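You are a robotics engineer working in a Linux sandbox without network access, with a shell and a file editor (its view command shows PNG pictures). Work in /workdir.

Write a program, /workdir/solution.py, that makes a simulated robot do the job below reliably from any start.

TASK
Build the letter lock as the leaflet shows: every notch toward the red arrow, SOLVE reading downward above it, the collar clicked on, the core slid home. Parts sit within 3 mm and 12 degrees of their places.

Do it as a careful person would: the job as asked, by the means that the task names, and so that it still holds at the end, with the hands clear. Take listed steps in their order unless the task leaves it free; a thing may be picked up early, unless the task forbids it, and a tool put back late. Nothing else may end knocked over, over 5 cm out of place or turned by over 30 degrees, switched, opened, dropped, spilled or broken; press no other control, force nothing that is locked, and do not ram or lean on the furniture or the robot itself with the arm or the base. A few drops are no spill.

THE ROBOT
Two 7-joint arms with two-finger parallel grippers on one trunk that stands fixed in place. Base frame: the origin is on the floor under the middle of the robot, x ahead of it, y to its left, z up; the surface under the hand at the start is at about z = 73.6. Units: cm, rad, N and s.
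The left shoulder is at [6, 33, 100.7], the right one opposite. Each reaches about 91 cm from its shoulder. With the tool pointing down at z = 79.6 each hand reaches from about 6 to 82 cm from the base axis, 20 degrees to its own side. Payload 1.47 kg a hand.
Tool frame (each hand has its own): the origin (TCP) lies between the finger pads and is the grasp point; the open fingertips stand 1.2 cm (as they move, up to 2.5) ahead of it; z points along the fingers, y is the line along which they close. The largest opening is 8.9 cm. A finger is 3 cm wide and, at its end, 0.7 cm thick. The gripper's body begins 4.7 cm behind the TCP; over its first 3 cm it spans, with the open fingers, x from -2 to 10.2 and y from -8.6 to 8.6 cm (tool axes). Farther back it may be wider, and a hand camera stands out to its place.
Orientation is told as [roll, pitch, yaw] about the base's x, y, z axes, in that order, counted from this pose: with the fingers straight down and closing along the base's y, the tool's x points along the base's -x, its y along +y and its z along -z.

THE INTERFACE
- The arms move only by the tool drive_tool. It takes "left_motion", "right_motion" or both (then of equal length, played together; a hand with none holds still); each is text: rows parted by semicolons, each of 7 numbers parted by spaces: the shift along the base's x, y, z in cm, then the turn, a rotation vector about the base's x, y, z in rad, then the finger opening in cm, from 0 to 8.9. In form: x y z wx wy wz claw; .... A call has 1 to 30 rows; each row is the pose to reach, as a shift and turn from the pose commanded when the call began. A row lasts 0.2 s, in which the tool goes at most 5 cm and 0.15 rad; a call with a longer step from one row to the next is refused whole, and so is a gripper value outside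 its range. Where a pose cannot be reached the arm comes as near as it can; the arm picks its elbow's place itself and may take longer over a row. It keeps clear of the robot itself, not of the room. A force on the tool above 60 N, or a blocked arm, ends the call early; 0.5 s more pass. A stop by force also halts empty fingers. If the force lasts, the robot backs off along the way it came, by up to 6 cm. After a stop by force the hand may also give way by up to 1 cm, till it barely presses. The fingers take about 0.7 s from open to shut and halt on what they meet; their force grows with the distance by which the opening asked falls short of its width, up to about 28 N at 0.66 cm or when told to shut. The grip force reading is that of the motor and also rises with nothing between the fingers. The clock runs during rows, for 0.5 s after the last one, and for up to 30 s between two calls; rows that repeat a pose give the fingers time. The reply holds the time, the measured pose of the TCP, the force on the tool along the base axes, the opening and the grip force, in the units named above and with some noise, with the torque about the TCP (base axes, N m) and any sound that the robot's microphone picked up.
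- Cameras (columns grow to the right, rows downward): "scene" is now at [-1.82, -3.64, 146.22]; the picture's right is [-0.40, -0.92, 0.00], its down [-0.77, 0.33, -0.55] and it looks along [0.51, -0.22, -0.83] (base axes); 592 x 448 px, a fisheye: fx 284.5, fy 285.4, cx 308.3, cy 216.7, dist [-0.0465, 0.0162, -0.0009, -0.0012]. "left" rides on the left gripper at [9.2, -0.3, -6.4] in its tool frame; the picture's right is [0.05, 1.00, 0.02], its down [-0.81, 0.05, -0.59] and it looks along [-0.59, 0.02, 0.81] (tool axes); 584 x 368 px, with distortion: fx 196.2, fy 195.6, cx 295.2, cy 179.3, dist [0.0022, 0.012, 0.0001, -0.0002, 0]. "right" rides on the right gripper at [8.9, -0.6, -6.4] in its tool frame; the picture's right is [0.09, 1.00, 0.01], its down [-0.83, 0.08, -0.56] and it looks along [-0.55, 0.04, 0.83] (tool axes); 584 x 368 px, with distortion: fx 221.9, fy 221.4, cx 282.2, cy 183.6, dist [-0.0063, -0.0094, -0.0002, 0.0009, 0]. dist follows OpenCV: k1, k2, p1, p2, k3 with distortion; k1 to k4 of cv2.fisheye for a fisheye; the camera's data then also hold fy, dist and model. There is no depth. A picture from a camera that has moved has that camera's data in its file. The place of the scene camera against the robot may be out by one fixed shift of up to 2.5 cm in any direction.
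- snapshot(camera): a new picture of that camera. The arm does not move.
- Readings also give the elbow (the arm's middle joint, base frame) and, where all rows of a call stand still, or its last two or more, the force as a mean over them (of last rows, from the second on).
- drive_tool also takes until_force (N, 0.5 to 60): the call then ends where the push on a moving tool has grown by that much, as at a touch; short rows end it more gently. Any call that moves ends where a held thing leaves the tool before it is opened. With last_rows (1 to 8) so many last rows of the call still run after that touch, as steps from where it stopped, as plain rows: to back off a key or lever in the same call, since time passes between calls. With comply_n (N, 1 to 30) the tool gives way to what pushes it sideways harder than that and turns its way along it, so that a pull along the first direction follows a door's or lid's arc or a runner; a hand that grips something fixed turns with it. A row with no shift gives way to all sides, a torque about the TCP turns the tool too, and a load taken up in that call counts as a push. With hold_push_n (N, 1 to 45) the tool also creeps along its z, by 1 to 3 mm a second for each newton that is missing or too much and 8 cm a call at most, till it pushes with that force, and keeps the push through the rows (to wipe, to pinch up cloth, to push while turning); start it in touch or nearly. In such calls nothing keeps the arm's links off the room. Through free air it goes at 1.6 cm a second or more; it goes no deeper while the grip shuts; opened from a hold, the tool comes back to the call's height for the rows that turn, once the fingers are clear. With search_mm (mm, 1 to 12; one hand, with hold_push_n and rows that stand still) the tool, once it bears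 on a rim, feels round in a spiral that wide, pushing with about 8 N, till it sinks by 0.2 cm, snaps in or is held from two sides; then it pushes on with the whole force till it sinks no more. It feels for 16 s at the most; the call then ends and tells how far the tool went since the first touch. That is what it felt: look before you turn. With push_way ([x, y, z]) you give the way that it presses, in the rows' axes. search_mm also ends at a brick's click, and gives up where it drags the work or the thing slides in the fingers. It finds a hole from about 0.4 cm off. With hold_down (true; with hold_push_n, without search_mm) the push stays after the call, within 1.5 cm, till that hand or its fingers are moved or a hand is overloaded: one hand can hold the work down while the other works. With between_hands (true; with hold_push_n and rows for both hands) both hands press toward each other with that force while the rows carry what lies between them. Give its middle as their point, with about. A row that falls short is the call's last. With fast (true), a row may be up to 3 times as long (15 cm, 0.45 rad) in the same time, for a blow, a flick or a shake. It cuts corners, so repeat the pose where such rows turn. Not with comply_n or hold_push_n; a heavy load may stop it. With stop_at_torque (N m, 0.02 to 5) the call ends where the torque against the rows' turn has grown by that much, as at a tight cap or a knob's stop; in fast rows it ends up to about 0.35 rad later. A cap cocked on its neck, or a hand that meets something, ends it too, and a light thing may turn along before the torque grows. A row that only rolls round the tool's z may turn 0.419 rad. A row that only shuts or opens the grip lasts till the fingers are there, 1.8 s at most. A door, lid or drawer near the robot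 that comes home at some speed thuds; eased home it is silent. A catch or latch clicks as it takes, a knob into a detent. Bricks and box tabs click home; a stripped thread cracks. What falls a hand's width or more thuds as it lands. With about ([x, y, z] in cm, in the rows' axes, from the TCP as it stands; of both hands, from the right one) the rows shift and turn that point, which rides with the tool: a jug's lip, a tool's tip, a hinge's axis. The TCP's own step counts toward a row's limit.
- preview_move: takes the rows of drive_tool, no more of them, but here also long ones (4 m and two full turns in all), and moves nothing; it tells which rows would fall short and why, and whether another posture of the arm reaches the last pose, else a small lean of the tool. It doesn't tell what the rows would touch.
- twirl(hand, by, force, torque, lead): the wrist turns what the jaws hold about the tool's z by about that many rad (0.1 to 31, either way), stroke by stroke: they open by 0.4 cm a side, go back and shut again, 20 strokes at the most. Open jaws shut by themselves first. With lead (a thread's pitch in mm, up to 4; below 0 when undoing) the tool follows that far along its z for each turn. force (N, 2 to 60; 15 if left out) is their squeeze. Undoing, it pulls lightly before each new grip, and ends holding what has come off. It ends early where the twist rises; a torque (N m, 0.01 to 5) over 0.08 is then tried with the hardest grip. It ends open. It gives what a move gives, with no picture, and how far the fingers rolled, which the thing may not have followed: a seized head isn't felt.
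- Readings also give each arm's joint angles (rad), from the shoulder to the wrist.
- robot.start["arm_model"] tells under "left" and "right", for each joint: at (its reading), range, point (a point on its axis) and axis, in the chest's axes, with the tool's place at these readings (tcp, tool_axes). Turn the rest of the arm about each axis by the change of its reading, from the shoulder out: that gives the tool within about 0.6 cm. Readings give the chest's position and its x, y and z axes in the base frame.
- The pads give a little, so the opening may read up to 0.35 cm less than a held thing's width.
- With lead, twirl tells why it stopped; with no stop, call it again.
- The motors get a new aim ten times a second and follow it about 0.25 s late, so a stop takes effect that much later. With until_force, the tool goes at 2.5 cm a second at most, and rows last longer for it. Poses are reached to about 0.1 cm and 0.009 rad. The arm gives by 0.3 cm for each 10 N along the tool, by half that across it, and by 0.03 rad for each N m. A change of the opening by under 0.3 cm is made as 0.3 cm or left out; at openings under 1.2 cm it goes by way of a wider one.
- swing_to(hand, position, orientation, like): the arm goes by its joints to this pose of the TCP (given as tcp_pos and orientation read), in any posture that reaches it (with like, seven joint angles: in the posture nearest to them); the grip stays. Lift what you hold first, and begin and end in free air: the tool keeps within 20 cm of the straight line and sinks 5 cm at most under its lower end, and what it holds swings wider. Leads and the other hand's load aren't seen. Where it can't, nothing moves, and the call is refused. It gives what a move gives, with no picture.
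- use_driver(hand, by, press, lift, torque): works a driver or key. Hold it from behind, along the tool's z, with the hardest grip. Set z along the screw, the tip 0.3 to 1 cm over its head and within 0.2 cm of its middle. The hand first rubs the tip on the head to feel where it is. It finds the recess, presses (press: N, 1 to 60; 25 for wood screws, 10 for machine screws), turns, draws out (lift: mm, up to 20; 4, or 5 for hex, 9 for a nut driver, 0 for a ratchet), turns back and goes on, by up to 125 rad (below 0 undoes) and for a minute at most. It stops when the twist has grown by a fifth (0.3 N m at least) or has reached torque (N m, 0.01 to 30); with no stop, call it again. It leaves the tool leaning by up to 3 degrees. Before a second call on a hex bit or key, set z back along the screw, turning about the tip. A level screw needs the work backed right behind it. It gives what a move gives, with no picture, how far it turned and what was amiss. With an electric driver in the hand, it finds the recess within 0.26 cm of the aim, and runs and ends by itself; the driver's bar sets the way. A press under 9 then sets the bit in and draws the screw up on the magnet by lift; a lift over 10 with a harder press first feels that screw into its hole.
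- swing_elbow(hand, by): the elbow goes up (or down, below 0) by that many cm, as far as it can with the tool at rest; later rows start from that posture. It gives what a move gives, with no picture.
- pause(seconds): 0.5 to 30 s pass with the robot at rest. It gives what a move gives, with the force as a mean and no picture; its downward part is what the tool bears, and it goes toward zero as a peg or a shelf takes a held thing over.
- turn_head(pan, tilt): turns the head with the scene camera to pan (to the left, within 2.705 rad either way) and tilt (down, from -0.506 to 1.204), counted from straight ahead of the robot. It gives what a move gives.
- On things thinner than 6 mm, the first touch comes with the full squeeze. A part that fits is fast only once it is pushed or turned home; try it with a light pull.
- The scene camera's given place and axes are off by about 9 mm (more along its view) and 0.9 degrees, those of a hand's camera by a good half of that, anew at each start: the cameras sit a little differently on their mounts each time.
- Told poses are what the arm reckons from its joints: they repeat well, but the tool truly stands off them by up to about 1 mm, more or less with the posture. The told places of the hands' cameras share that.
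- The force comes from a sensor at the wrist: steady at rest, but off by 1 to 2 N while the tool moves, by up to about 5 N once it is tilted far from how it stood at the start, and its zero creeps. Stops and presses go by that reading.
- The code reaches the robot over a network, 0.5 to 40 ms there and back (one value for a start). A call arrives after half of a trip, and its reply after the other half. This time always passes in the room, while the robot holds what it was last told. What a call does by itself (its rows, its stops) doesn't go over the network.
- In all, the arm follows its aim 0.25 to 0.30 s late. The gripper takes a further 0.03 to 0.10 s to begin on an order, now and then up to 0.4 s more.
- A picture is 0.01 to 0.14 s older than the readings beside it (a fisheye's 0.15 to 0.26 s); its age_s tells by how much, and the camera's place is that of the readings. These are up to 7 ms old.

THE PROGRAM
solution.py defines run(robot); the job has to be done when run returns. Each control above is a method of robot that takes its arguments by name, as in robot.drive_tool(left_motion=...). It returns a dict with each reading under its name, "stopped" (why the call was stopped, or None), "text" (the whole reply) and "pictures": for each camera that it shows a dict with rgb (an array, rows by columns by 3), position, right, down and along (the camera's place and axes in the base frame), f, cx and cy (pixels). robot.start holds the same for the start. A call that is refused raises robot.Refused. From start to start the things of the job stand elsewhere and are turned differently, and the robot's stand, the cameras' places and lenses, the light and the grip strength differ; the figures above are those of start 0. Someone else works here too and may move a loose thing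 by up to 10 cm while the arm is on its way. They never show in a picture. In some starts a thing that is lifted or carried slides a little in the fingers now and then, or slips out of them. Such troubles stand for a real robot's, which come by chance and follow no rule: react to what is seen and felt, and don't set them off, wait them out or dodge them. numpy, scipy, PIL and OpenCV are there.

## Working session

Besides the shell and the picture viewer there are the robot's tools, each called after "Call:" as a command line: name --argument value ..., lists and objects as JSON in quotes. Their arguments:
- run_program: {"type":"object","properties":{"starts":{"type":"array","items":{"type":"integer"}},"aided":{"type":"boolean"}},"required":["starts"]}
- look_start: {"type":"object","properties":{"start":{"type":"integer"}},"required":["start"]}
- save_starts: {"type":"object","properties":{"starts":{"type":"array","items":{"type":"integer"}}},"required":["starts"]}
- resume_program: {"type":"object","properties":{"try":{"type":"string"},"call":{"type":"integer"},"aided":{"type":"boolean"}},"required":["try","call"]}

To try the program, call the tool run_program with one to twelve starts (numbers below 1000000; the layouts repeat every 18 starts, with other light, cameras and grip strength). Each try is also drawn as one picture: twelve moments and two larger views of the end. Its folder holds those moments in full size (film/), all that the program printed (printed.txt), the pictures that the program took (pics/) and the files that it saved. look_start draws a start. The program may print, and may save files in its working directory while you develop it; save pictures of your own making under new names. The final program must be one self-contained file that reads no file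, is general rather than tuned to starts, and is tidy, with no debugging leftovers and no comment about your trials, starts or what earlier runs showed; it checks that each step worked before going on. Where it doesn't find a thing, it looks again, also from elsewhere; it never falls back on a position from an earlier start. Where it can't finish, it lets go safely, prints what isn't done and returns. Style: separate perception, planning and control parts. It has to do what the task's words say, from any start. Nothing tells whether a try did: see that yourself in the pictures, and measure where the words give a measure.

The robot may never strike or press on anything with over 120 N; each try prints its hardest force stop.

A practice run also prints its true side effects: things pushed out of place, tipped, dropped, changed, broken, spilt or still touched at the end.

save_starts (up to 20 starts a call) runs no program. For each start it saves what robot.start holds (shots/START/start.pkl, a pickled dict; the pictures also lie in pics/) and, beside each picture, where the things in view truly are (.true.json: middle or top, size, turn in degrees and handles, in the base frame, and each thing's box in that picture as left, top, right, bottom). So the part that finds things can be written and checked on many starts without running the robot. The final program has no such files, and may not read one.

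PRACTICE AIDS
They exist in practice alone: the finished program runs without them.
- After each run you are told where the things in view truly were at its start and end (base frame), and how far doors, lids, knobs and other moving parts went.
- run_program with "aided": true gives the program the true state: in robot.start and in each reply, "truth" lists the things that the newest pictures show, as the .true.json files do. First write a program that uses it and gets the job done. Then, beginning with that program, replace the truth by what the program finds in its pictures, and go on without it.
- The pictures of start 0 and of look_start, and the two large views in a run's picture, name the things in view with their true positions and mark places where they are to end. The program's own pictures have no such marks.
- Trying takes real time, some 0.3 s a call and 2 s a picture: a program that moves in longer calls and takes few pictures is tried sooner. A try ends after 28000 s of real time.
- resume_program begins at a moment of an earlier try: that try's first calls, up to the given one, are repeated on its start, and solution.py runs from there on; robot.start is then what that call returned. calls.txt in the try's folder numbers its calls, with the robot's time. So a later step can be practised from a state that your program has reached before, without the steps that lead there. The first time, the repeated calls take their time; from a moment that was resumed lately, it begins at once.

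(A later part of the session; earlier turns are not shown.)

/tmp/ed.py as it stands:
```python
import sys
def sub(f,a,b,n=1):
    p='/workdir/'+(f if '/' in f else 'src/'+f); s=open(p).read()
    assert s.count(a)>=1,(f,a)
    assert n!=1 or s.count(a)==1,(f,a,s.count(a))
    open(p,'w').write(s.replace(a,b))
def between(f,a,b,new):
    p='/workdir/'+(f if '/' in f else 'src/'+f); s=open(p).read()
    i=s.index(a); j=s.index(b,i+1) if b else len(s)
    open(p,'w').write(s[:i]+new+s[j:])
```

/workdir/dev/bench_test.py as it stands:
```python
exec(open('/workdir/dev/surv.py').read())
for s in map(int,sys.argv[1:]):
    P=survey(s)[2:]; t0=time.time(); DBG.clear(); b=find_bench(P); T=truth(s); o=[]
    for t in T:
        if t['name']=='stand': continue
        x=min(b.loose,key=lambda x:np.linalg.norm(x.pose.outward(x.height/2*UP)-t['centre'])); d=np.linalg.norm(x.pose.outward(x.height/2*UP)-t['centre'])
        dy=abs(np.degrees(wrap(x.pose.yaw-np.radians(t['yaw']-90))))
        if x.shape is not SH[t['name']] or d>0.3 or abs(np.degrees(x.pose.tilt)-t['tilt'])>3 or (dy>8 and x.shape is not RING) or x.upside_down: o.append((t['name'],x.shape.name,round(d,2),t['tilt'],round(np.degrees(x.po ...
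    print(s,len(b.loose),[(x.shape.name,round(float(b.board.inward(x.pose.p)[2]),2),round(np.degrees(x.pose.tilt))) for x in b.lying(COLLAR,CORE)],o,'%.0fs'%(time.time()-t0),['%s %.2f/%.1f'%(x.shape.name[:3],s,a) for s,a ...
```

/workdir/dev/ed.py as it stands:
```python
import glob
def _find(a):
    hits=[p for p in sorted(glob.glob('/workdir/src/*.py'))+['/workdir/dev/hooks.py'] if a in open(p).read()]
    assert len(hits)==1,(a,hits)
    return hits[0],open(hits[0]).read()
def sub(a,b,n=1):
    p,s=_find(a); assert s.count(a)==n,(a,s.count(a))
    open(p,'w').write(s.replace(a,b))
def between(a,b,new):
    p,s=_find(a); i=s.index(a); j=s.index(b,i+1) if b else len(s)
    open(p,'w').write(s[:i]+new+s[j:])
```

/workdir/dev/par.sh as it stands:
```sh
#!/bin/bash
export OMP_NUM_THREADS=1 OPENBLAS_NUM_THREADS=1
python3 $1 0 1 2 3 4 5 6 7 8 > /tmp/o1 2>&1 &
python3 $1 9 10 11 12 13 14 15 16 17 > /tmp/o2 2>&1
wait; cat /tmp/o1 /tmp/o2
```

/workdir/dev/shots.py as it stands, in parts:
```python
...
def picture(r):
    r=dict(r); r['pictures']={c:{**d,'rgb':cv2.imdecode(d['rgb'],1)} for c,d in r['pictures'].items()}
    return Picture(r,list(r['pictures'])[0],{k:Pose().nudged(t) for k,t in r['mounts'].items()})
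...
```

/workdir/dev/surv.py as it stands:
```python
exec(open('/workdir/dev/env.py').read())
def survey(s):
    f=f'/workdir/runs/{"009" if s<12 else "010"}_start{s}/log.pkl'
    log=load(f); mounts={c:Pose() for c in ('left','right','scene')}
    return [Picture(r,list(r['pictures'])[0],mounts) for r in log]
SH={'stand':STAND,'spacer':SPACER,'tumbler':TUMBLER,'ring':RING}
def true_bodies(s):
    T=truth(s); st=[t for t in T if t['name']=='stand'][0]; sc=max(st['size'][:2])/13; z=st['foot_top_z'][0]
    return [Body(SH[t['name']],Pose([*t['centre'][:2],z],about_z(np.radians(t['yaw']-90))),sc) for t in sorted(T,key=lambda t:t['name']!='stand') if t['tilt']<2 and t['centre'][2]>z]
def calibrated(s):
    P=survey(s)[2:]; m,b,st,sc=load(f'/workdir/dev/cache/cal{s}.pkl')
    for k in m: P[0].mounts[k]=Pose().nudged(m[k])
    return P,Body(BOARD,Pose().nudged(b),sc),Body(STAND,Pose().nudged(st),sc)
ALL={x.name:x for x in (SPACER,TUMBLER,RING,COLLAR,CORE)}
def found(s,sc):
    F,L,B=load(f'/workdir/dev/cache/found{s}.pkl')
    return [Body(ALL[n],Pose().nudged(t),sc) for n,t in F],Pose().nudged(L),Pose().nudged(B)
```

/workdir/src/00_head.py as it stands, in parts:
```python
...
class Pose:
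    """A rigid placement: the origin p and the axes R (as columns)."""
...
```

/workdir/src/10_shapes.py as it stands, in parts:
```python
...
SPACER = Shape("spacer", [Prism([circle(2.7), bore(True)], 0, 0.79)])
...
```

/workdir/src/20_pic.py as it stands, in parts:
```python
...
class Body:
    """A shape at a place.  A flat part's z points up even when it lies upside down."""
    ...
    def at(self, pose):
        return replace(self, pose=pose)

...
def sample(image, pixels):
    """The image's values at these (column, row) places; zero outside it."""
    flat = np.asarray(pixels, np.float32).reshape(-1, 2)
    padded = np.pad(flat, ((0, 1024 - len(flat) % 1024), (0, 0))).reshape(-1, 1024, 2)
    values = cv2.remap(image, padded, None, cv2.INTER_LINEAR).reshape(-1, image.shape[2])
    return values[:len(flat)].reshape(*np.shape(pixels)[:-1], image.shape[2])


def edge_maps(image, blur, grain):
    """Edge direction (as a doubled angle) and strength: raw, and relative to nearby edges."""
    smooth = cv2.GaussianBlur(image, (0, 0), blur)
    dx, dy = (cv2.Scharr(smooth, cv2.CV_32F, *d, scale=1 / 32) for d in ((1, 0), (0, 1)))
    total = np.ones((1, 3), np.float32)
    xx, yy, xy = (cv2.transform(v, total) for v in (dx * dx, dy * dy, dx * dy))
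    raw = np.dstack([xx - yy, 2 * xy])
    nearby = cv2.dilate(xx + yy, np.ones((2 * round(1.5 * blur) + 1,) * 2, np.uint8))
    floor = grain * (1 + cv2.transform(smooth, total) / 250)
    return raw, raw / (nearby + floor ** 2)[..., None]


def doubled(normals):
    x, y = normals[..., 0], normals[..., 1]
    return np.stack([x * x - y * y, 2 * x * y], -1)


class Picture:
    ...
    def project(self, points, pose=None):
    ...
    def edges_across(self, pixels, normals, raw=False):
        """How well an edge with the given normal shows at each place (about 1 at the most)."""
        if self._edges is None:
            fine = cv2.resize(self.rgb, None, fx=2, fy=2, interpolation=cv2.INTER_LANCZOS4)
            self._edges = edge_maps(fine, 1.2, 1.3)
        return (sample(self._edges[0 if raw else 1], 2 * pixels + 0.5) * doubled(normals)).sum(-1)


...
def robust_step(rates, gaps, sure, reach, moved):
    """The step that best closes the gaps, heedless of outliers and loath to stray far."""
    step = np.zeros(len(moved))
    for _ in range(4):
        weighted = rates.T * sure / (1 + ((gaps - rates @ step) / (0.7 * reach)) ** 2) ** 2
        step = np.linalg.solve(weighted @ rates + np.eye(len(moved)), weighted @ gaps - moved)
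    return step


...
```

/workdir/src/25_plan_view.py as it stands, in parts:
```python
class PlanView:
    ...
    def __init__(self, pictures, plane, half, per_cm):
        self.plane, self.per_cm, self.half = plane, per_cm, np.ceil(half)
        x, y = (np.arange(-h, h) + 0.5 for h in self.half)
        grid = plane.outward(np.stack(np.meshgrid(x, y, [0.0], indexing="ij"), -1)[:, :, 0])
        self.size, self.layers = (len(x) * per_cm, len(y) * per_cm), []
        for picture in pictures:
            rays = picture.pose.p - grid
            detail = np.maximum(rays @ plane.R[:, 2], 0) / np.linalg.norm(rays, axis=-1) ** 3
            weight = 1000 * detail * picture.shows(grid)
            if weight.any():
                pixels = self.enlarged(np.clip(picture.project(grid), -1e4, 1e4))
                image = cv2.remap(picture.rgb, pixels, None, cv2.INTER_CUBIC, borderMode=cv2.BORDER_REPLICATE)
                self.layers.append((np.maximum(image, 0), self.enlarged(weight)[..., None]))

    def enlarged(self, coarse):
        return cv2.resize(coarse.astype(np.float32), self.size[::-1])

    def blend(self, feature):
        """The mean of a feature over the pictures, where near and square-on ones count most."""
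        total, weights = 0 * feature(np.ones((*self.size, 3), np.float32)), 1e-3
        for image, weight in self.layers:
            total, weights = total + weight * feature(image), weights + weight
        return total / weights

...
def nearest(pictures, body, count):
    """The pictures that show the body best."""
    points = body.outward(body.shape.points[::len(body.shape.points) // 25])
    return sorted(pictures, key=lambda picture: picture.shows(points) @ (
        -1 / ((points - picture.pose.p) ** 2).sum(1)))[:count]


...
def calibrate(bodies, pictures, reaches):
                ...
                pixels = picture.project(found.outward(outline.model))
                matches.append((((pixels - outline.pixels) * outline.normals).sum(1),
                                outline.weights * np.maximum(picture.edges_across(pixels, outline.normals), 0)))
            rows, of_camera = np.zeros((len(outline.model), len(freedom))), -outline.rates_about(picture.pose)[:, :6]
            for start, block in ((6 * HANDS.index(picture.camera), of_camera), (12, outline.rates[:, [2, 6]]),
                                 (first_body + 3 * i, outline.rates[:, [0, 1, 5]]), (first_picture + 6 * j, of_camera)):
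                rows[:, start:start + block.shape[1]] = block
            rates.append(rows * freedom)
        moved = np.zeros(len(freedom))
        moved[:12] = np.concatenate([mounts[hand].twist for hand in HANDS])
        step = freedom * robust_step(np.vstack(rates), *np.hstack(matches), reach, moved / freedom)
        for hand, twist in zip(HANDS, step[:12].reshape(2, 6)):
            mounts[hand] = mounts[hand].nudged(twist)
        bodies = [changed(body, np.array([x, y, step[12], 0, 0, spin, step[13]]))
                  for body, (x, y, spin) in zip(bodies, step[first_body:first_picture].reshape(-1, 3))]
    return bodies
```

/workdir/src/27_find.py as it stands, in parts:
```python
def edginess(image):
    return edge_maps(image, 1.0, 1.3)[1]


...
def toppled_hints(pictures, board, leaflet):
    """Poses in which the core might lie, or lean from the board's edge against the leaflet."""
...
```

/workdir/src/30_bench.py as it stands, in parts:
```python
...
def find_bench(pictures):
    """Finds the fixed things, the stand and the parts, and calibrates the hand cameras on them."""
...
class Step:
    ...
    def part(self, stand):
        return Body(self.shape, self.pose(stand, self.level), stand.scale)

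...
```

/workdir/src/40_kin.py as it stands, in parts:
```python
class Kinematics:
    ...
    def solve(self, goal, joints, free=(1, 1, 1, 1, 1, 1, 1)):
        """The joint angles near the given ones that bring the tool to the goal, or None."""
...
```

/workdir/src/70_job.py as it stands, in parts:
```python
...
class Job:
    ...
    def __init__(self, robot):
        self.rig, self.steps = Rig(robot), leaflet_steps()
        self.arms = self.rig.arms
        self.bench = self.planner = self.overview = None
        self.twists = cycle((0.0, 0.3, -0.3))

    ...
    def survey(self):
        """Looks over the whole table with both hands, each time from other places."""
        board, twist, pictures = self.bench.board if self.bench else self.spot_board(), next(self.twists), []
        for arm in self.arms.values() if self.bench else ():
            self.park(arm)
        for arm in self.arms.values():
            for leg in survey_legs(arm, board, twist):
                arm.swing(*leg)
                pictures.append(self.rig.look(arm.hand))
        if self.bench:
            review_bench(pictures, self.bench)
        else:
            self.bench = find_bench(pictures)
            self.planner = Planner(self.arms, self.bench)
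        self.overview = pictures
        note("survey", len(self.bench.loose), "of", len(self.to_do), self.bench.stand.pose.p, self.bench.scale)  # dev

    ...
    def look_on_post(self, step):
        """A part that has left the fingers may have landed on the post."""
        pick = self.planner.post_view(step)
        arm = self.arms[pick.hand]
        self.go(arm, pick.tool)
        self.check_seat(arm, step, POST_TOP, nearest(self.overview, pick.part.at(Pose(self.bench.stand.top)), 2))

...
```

```bash
cd /workdir && cat > /tmp/e.py <<'EOF'
exec(open('/workdir/dev/ed.py').read())
between('def edge_maps(', 'def doubled(', '''def edge_maps(image, blur):
    """Edge direction (as a doubled angle) and strength, at most 1: raw, and relative to nearby edges."""
    smooth = cv2.GaussianBlur(image, (0, 0), blur)
    dx, dy = (cv2.Scharr(smooth, cv2.CV_32F, *d, scale=1 / 32) for d in ((1, 0), (0, 1)))
    total = np.ones((1, 3), np.float32)
    xx, yy, xy = (cv2.transform(a * b, total) for a, b in ((dx, dx), (dy, dy), (dx, dy)))
    edges = np.dstack([xx - yy, 2 * xy])
    nearby = cv2.dilate(xx + yy, np.ones((2 * round(1.5 * blur) + 1,) * 2, np.uint8))
    grain = 1.3 * (1 + cv2.transform(smooth, total) / 250)
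    return edges / (250 * np.sqrt(xx + yy + 1e-6))[..., None], edges / (nearby + grain ** 2)[..., None]


''')
sub('''            self._edges = edge_maps(fine, 1.2, 1.3)
        return (sample(self._edges[0 if raw else 1], 2 * pixels + 0.5) * doubled(normals)).sum(-1)''',
'''            self._edges = [np.int16(32000 * edges) for edges in edge_maps(fine, 1.2)]
        return (sample(self._edges[0 if raw else 1], 2 * pixels + 0.5) * doubled(normals)).sum(-1) / 32000''')
sub('edge_maps(image, 1.0, 1.3)[1]','edge_maps(image, 1.0)[1]')
sub('''                pixels = self.enlarged(np.clip(picture.project(grid), -1e4, 1e4))
                image = cv2.remap(picture.rgb, pixels, None, cv2.INTER_CUBIC, borderMode=cv2.BORDER_REPLICATE)
                self.layers.append((np.maximum(image, 0), self.enlarged(weight)[..., None]))
''','''                self.layers.append((picture.rgb, np.clip(picture.project(grid), -1e4, 1e4), weight))
''')
sub('''        for image, weight in self.layers:
            total, weights = total + weight * feature(image), weights + weight
''','''        for rgb, pixels, weight in self.layers:
            image = cv2.remap(rgb, self.enlarged(pixels), None, cv2.INTER_CUBIC, borderMode=cv2.BORDER_REPLICATE)
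            weight = self.enlarged(weight)[..., None]
            total, weights = total + weight * feature(np.maximum(image, 0)), weights + weight
''')
EOF
python3 /tmp/e.py && cat > /tmp/m.py <<'EOF'
import resource,tracemalloc
def rss(): return resource.getrusage(resource.RUSAGE_SELF).ru_maxrss/1024
exec(open('/workdir/dev/surv.py').read())
print('base',rss())
P=survey(3)[2:]; print('pics',rss(),len(P))
tracemalloc.start()
import functools
for name in ['find_board','find_stand','calibrate','find_leaflet','find_box','standing_hints','toppled_hints','rim_hints','find_core']:
    def w(f,name):
        def g(*a,**k):
            tracemalloc.reset_peak(); r=f(*a,**k); c,p=tracemalloc.get_traced_memory(); print(name,'%.0f %.0f rss %.0f'%(c/1e6,p/1e6,rss())); return r
        return g
    globals()[name]=w(globals()[name],name)
b=find_bench(P); print(len(b.loose),rss())
toppled_hints(P,b.board,b.leaflet)
EOF
python3 /tmp/m.py
```

```text
base 84.44921875
pics 136.296875 14
find_board 0 21 rss 146
find_stand 28 105 rss 241
calibrate 96 177 rss 306
find_leaflet 96 103 rss 306
find_box 96 99 rss 306
standing_hints 96 181 rss 313
find_core 96 101 rss 313
rim_hints 97 148 rss 313
rim_hints 97 143 rss 313
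calibrate 97 356 rss 474
17 474.296875
toppled_hints 97 128 rss 474
```

```bash
cd /workdir && cat > /tmp/e.py <<'EOF'
exec(open('/workdir/dev/ed.py').read())
sub('''        weighted = rates.T * sure / (1 + ((gaps - rates @ step) / (0.7 * reach)) ** 2) ** 2
        step = np.linalg.solve(weighted @ rates + np.eye(len(moved)), weighted @ gaps - moved)
''','''        weights = sure / (1 + ((gaps - rates @ step) / (0.7 * reach)) ** 2) ** 2
        step = np.linalg.solve(rates.T * weights @ rates + np.eye(len(moved)), weights * gaps @ rates - moved)
''')
sub('''        moved = np.zeros(len(freedom))
        moved[:12]''','''        rates, moved = np.vstack(rates), np.zeros(len(freedom))
        moved[:12]''')
sub('robust_step(np.vstack(rates), *np.hstack(matches)','robust_step(rates, *np.hstack(matches)')
sub('self.overview = pictures','self.post_views = nearest(pictures, Body(SPACER, Pose(self.bench.stand.top), self.bench.scale), 2)')
sub('self.bench = self.planner = self.overview = None','self.bench = self.planner = self.post_views = None')
sub('nearest(self.overview, pick.part.at(Pose(self.bench.stand.top)), 2))','self.post_views)')
EOF
python3 /tmp/e.py && python3 /tmp/m.py; grep -n overview dev/*.py
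```

```text
base 84.76171875
pics 136.6953125 14
find_board 0 21 rss 147
find_stand 28 105 rss 241
calibrate 96 177 rss 307
find_leaflet 96 103 rss 307
find_box 96 99 rss 307
standing_hints 96 181 rss 314
find_core 96 101 rss 314
rim_hints 97 148 rss 314
rim_hints 97 143 rss 314
calibrate 97 202 rss 375
17 375.21484375
toppled_hints 97 128 rss 375
```

```bash
cd /workdir && time bash dev/par.sh dev/bench_test.py
```

```text
0 17 [('core', 0.0, 0), ('collar', 0.0, 0)] [] 29s []
1 17 [('core', 0.0, 0), ('collar', 0.0, 0)] [('tumbler', 'tumbler', np.float64(0.35), 0, 0, 0, False)] 34s []
2 17 [('core', 0.0, 0), ('collar', 0.0, 0)] [] 27s []
3 17 [('core', 0.0, 0), ('collar', 0.0, 0)] [] 35s []
4 17 [('core', 0.0, 0), ('collar', 0.0, 0)] [] 28s []
5 17 [('core', 0.0, 0), ('collar', 0.0, 0)] [] 27s []
6 17 [('core', 0.0, 0), ('collar', -0.25, 24)] [] 38s []
7 17 [('core', 0.0, 0), ('collar', 0.0, 0)] [] 33s []
8 17 [('core', 0.0, 0), ('collar', 0.0, 0)] [] 32s []
9 17 [('core', 0.0, 0), ('collar', 0.0, 0)] [] 27s []
10 17 [('core', 0.0, 0), ('collar', -0.08, 30)] [] 30s []
11 17 [('core', 0.0, 0), ('collar', 0.0, 0)] [] 34s []
12 17 [('core', 0.0, 0), ('collar', 0.0, 0)] [] 26s []
13 17 [('core', 0.0, 0), ('collar', 0.0, 0)] [] 46s ['spa 0.37/12.6']
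14 17 [('core', 0.0, 0), ('collar', 0.0, 0)] [] 36s []
15 17 [('collar', 0.0, 0), ('core', -0.35, 57)] [] 34s []
16 17 [('core', 0.0, 0), ('collar', 0.0, 0)] [] 31s []
17 17 [('core', 0.0, 0), ('collar', 0.0, 0)] [] 31s []
real	4m56.242s
user	9m32.210s
sys	0m2.519s
```

```bash
cd /workdir; for r in runs/024_*; do echo $r $(grep -c CAUGHT $r/log.txt) $(grep -c TROUBLE $r/log.txt) $(grep -c "lay down" $r/log.txt) $(tail -1 $r/replies.txt | cut -c1-8); grep TROUBLE $r/log.txt | cut -c1-150; done; sed -n '/core/,$p' runs/024_start116/log.txt | tail -50 | cut -c1-200
```

```text
runs/024_start108 [46] sna
runs/024_start109 0 4 0 [770] sw
[266] TROUBLE tumbler 3 the tumbler is not between the fingers
[406] TROUBLE tumbler 4 the tumbler is not between the fingers
[585] TROUBLE ring S the letter ring is not between the fingers
[691] TROUBLE collar the right hand did not arrive (stopped in row 7 (right hand): the held thing left the tool; the commanded pose is now the measure
runs/024_start113 18 2 1 [777] sw
[206] TROUBLE ring E the letter ring does not go down to its seat
[671] TROUBLE collar the collar is not between the fingers
runs/024_start115 0 1 0 [223] dr
[55] TROUBLE spacer 1 the spacer is not between the fingers
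runs/024_start116 6 1 1 [646] sw
[548] TROUBLE collar the right hand did not arrive (stopped in row 5 (right hand): the held thing left the tool; the commanded pose is now the measure
runs/024_start117 1 0 1 [575] sw
runs/024_start118 [46] sna
runs/024_start120 1 0 0 [541] sw
runs/024_start121 0 0 0 [566] sw
runs/024_start122 0 0 0 [79] sna
runs/024_start123 7 0 1 [613] sw
runs/024_start125 9 1 0 [644] sw
[123] TROUBLE ring E the letter ring is not between the fingers
[597] core right core [ 49.438 -12.739  74.587] tilt 0.000 grip [-1.833 -0.   ] 1.300
[603]   seen [-0.021  0.024 -0.001  0.     0.    -0.042] 0.450
[606]   gap 0.022 force [-0.3 -0.8  0.2] grip 21.700
[612]   held [ 0.068  0.121  0.032  0.01  -0.007 -0.019] 0.406
[612]   stand [62.99  -9.516] [0.009 0.025] -0.000 0.531
[615]   held [-0.035 -0.025  0.044 -0.001  0.003  0.004] 0.407
[615]   stand [63.011 -9.498] [0.021 0.018] 0.005 0.517
[618]  CAUGHT [0.02  0.04  8.681] m 11.118 s 0.000 [0. 0.] 0.000 [-0.5 -1.1  0.6]
[621]   held [ 0.074  0.024 -0.049  0.004 -0.005 -0.003] 0.418
[621]   stand [63.027 -9.494] [0.017 0.004] -0.003 0.533
[623]  CAUGHT [ 0.03  -0.005  6.661] m 11.118 s 0.000 [0. 0.] 0.000 [-0.4 -0.9  0.4]
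[626]   held [-0.058  0.032  0.021 -0.001 -0.    -0.009] 0.406
[626]   stand [63.026 -9.456] [-0.001  0.038] -0.005 0.515
[628]  CAUGHT [ 0.03  -0.043  7.402] m 11.118 s 0.000 [0. 0.] 0.040 [-0.1 -1.1 -0.6]
[631]   held [-0.006  0.068  0.031  0.01   0.001 -0.028] 0.411
[631]   stand [63.008 -9.466] [-0.019 -0.011] 0.005 0.517
[633]  CAUGHT [ 0.068 -0.013  4.673] m 11.118 s 0.000 [0. 0.] -0.040 [-0.5 -1.   0.6]
[636]   held [ 0.03   0.054 -0.051  0.007 -0.    -0.011] 0.402
[636]   stand [63.03  -9.487] [ 0.022 -0.021] -0.003 0.519
[639]  fed [ 0.064 -0.081  0.004] m 11.118 s 0.000 [ 0.068 -0.013] 0.000 [-2.  -2.   4.7]
[641]   stand [63.026 -9.504] [-0.004 -0.017] 0.003 0.530
[645]   stand [63.01  -9.501] [-0.016  0.003] 0.003 0.546
[645]   placed [ 0.03  -0.021  0.066 -0.003  0.    -0.102] 0.415 0.415 [ 0.03  -0.021  0.066 -0.003  0.    -0.102]grep: runs/024_start108/log.txt: No such file or directory
grep: runs/024_start108/log.txt: No such file or directory
grep: runs/024_start108/log.txt: No such file or directory
grep: runs/024_start108/log.txt: No such file or directory
grep: runs/024_start118/log.txt: No such file or directory
grep: runs/024_start118/log.txt: No such file or directory
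grep: runs/024_start118/log.txt: No such file or directory
grep: runs/024_start118/log.txt: No such file or directory
```

```bash
cd /workdir && grep -n "" runs/024_start113/log.txt | sed -n '/ring E/,/spacer 2/p' | cut -c1-170 | head -110; python3 dev/shots.py 024_start113 122w 127w 160w 203w
```

```text
30:[111] ring E right letter ring [ 49.64  -36.714  75.426] tilt 0.000 grip [-0.524  0.54 ] 1.300
31:[117]   letters [ 3.9  3.7  7.2  6.6  6.  13.   6.2  9.1  3.9  4.7  7.1  7.2]
32:[117]   seen [-0.038 -0.043  0.016 -0.     0.001 -1.047] 0.649
33:[117] ring E right letter ring [ 49.694 -36.735  75.441] tilt 0.001 grip [2.618 0.54 ] 1.300
34:[123]   letters [26.2  9.2  8.9 12.7 10.8 11.  12.9 14.4  9.2 13.5 11.5 10.4]
35:[123]   seen [ 0.109 -0.013  0.008  0.    -0.001  0.002] 0.631
36:[126]   gap 0.018 force [0.2 0.  0. ] grip 26.900
37:[130]   letters [35.8  8.8 11.3 10.6  8.1  9.5 11.  21.6  8.2 11.7  8.9  8.4]
38:[130]   held [ 0.104 -0.152 -0.    -0.013 -0.02  -0.01 ] 0.448
39:[134]   letters [36.9  8.8 10.9 10.9  8.   9.3 11.2 21.8  8.3 11.8  8.8  8.7]
40:[134]   held [-0.002 -0.008 -0.018  0.011  0.001 -0.005] 0.486
41:[134]   stand [ 53.487 -18.352] [-0.043  0.141] -0.003 0.549
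42:[134]   tumbler [ 0.023  0.041  0.094  0.     0.    -0.005] 0.606
43:[138]   letters [34.8  8.7 10.6 10.8  8.1  9.5 11.2 21.6  8.2 11.4  8.6  8.8]
44:[138]   held [ 0.05  -0.008  0.002 -0.004 -0.    -0.003] 0.457
45:[138]   stand [ 53.456 -18.328] [-0.031  0.024] -0.001 0.501
46:[138]   tumbler [-0.009  0.162  0.079  0.     0.001 -0.013] 0.416
47:[140]  CAUGHT [0.08  0.023 1.235] m 1.128 s 0.000 [0. 0.] 0.000 [-0.2 -0.4  0.3]
48:[143]   letters [35.8  8.6 10.5 10.8  8.1  9.6 11.1 22.1  8.1 11.5  8.6  8.8]
49:[143]   held [-0.022  0.003  0.003 -0.001  0.001 -0.001] 0.456
50:[143]   stand [ 53.489 -18.345] [ 0.033 -0.017] 0.002 0.509
51:[143]   tumbler [-0.016  0.133  0.099 -0.001  0.    -0.016] 0.431
52:[145]  CAUGHT [0.074 0.032 1.23 ] m 1.128 s 0.000 [0.08  0.023] 0.000 [ 0.  -0.6  0.6]
53:[148]   letters [35.4  8.6 10.6 10.7  8.2  9.6 11.2 22.   8.2 11.4  8.6  8.8]
54:[148]   held [ 0.014 -0.025 -0.002 -0.002 -0.003 -0.001] 0.462
55:[148]   stand [ 53.495 -18.359] [ 0.005 -0.015] -0.002 0.520
56:[148]   tumbler [ 0.009  0.1    0.11  -0.    -0.    -0.01 ] 0.423
57:[150]  CAUGHT [0.05  0.03  1.196] m 1.128 s 0.000 [0.154 0.054] 0.020 [-0.1 -0.5  0.5]
58:[153]   letters [34.9  8.7 10.5 10.7  8.   9.7 11.3 22.1  8.3 11.5  8.5  9. ]
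59:[153]   held [ 0.022 -0.009  0.031 -0.001 -0.001  0.003] 0.446
60:[153]   stand [ 53.487 -18.344] [-0.007  0.016] 0.000 0.510
61:[153]   tumbler [-0.016  0.122  0.093  0.     0.001 -0.017] 0.447
62:[155]  CAUGHT [0.068 0.01  1.268] m 1.128 s 0.000 [0.103 0.14 ] -0.020 [-0.1 -0.5  0.8]
63:[158]   letters [35.5  8.7 10.6 10.8  8.1  9.6 11.2 22.   8.2 11.4  8.6  8.9]
64:[158]   held [-0.044  0.026 -0.055  0.002  0.001 -0.003] 0.457
65:[158]   stand [ 53.475 -18.319] [-0.012  0.025] 0.000 0.514
66:[158]   tumbler [-0.012  0.163  0.072  0.001 -0.    -0.017] 0.459
67:[160]  CAUGHT [0.075 0.057 1.232] m 1.128 s 0.000 [0.17 0.15] 0.000 [ 0.1 -0.5  1.1]
68:[163]   letters [35.1  8.7 10.6 10.6  7.9  9.6 11.2 21.9  8.2 11.5  8.7  8.9]
69:[163]   held [ 0.034  0.004  0.023 -0.001 -0.003  0.002] 0.456
70:[163]   stand [ 53.525 -18.302] [0.05  0.017] -0.002 0.523
71:[163]   tumbler [ 0.032  0.117  0.106 -0.     0.001 -0.024] 0.454
72:[165]  CAUGHT [ 0.084 -0.015  1.201] m 1.128 s 0.000 [0.245 0.207] 0.040 [ 0.  -0.5  1.2]
73:[168]   letters [34.3  8.8 10.6 10.6  8.   9.4 11.3 21.7  8.2 11.5  8.6  8.9]
74:[168]   held [-0.029  0.02  -0.035  0.004  0.001 -0.   ] 0.450
75:[168]   stand [ 53.515 -18.283] [-0.01   0.019] 0.000 0.518
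76:[168]   tumbler [ 0.027  0.13   0.083  0.     0.    -0.018] 0.412
77:[170]  CAUGHT [0.101 0.04  1.198] m 1.128 s 0.000 [0.3   0.192] -0.040 [-0.2 -0.5  0.7]
78:[173]   letters [36.5  9.4 10.9 10.6  8.7 10.  11.7 21.9  8.3 11.5  9.   8.9]
79:[173]   held [ 0.081 -0.057  0.017 -0.025 -0.045  0.001] 0.467
80:[173]   stand [ 53.524 -18.321] [ 0.009 -0.038] -0.001 0.496
81:[173]   tumbler [ 0.048  0.093  0.11  -0.    -0.    -0.019] 0.432
82:[175]  CAUGHT [0.1   0.034 1.201] m 1.128 s 0.000 [0.3   0.232] 0.000 [-0.2 -0.4  0.8]
83:[178]   letters [22.4  8.4  8.4 10.3  6.   8.6 12.4 15.9  8.2 10.4  6.2  9. ]
84:[178]   held [ 0.224 -0.284  0.038 -0.012 -0.015  0.038] 0.439
85:[178]   stand [ 53.474 -18.317] [-0.049  0.004] 0.005 0.524
86:[178]   tumbler [-0.04   0.125  0.102 -0.     0.001 -0.019] 0.421
87:[180]  CAUGHT [0.037 0.027 1.287] m 1.128 s 0.013 [0.3   0.266] 0.020 [-0.2 -0.6  1. ]
88:[183]   letters [22.7  8.6  8.5 10.3  6.1  8.7 12.4 16.2  8.2 10.4  6.4  9.5]
89:[183]   held [ 0.008 -0.029  0.008  0.006 -0.002  0.01 ] 0.430
90:[183]   stand [ 53.52  -18.347] [ 0.045 -0.029] -0.001 0.515
91:[183]   tumbler [-0.007  0.111  0.102 -0.     0.001 -0.008] 0.409
92:[185]  CAUGHT [0.058 0.027 1.308] m 1.128 s 0.039 [0.347 0.178] -0.020 [-0.4 -0.8  1.3]
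93:[188]   letters [20.3  8.3  7.7  9.2  5.3  7.8 11.7 15.   7.5  9.8  5.8  9.4]
94:[188]   held [ 0.054 -0.057 -0.225 -0.038 -0.075  0.001] 0.422
95:[188]   stand [ 53.538 -18.309] [0.018 0.037] -0.004 0.508
96:[188]   tumbler [ 0.032  0.132  0.102 -0.001 -0.001 -0.017] 0.424
97:[190]  CAUGHT [ 0.059 -0.044  1.294] m 1.128 s 0.194 [0.3   0.205] 0.000 [ 0.  -0.9  1.3]
98:[193]   letters [33.5  9.2 10.8 10.1  7.7  9.6 12.1 21.1  8.6 11.2  8.7  9.1]
99:[193]   held [-0.228  0.299  0.012 -0.014  0.016 -0.046] 0.430
100:[193]   stand [ 53.482 -18.334] [-0.055 -0.025] 0.006 0.522
101:[193]   tumbler [-0.039  0.142  0.098  0.     0.001 -0.02 ] 0.462
102:[195]  CAUGHT [0.041 0.043 1.248] m 1.128 s 0.117 [0.3   0.161] 0.040 [ 0.  -0.8  1.1]
103:[198]   letters [35.2  9.3 11.  10.2  8.5  9.4 11.3 21.1  8.1 11.3  8.9  8.5]
104:[198]   held [-0.145  0.145  0.204  0.054  0.082 -0.008] 0.458
105:[198]   stand [ 53.484 -18.354] [ 0.001 -0.02 ] 0.003 0.534
106:[198]   tumbler [-0.025  0.048  0.121  0.001  0.001 -0.038] 0.478
107:[200]  CAUGHT [0.077 0.031 1.16 ] m 1.128 s 0.000 [0.385 0.214] -0.040 [-0.1 -0.7  1. ]
108:[203]   letters [37.3  9.4 11.1 10.7  8.6  9.7 11.7 21.7  8.4 11.7  9.1  8.8]
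109:[203]   held [ 0.068 -0.062  0.036  0.005 -0.005  0.014] 0.446
110:[203]   stand [ 53.537 -18.31 ] [0.053 0.044] -0.005 0.485
111:[203]   tumbler [ 0.03   0.128  0.107  0.     0.001 -0.011] 0.404
112:[205]  CAUGHT [0.052 0.056 1.207] m 1.128 s 0.008 [0.3   0.244] 0.000 [-0.3 -0.6  0.6]
113:[206] TROUBLE ring E the letter ring does not go down to its seat
114:[250]   stand [ 53.484 -18.449] [-0.053 -0.139] 0.005 0.575
115:[250] survey 14 of 15 [ 53.484 -18.449  75.426] 0.981
116:[250]  lay down [42.499 -7.832 75.434]  [-1.571  0.618  0.015]
117:[254]   letters [34.   9.1 11.   9.9  8.1  9.4 10.8 20.7  7.9 11.1  9.1  8. ]
118:[254]   held [-0.134  0.096 -0.064 -0.006  0.006  0.005] 0.521
119:[258] ring E right letter ring [42.499 -7.832 75.434] tilt 0.000 grip [-0.524  0.54 ] 1.300
120:[264]   letters [13.7  4.6  4.3  6.1  4.7  4.5  9.4  2.7  3.4  4.8  4.7  5. ]
121:[264]   seen [-0.04   0.041  0.016 -0.    -0.     0.006] 0.643
122:[267]   gap 0.018 force [-0.4  0.7  0. ] grip 26.900
123:[271]   letters [35.9 10.3  7.9 10.6  8.5  8.8 20.6  5.5  7.9  9.6  8.9  9. ]
124:[271]   held [-0.075  0.015  0.026  0.003  0.012 -0.003] 0.596
125:[275]   letters [38.9 10.4  8.3 10.9  8.8  9.1 21.6  5.7  8.3 10.   9.1  9.2]
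126:[275]   held [-0.015  0.011  0.015 -0.004  0.006 -0.   ] 0.557
127:[275]   stand [ 53.527 -18.496] [ 0.044 -0.047] -0.001 0.588
128:[275]   tumbler [-0.017  0.041  0.03  -0.    -0.    -0.01 ] 0.590
129:[279]   letters [39.  10.1  8.3 10.7  8.8  9.  21.7  5.6  8.1  9.7  8.9  9.2]
130:[279]   held [-0.05  -0.001 -0.     0.004  0.    -0.002] 0.476
131:[279]   stand [ 53.589 -18.595] [ 0.062 -0.099] 0.001 0.415
132:[279]   tumbler [ 0.004 -0.006  0.088 -0.001  0.    -0.007] 0.477
133:[282]  fed [0.063 0.016 0.051] m 1.128 s 0.000 [0. 0.] 0.000 [-0.7  0.8  0.5]
134:[284]   stand [ 53.55  -18.591] [-0.039  0.004] -0.002 0.408
135:[289]   stand [ 53.581 -18.51 ] [0.032 0.081] 0.001 0.540
136:[289]   placed [-0.008 -0.055  0.193  0.     0.001  0.004] 0.580 0.585 [ 0.008 -0.065  0.189 -0.003 -0.008  0.003]
137:[289] spacer 2 right spacer [37.542  3.095 75.405] tilt 0.001 grip [ 1.047 -0.   ] 1.300
```

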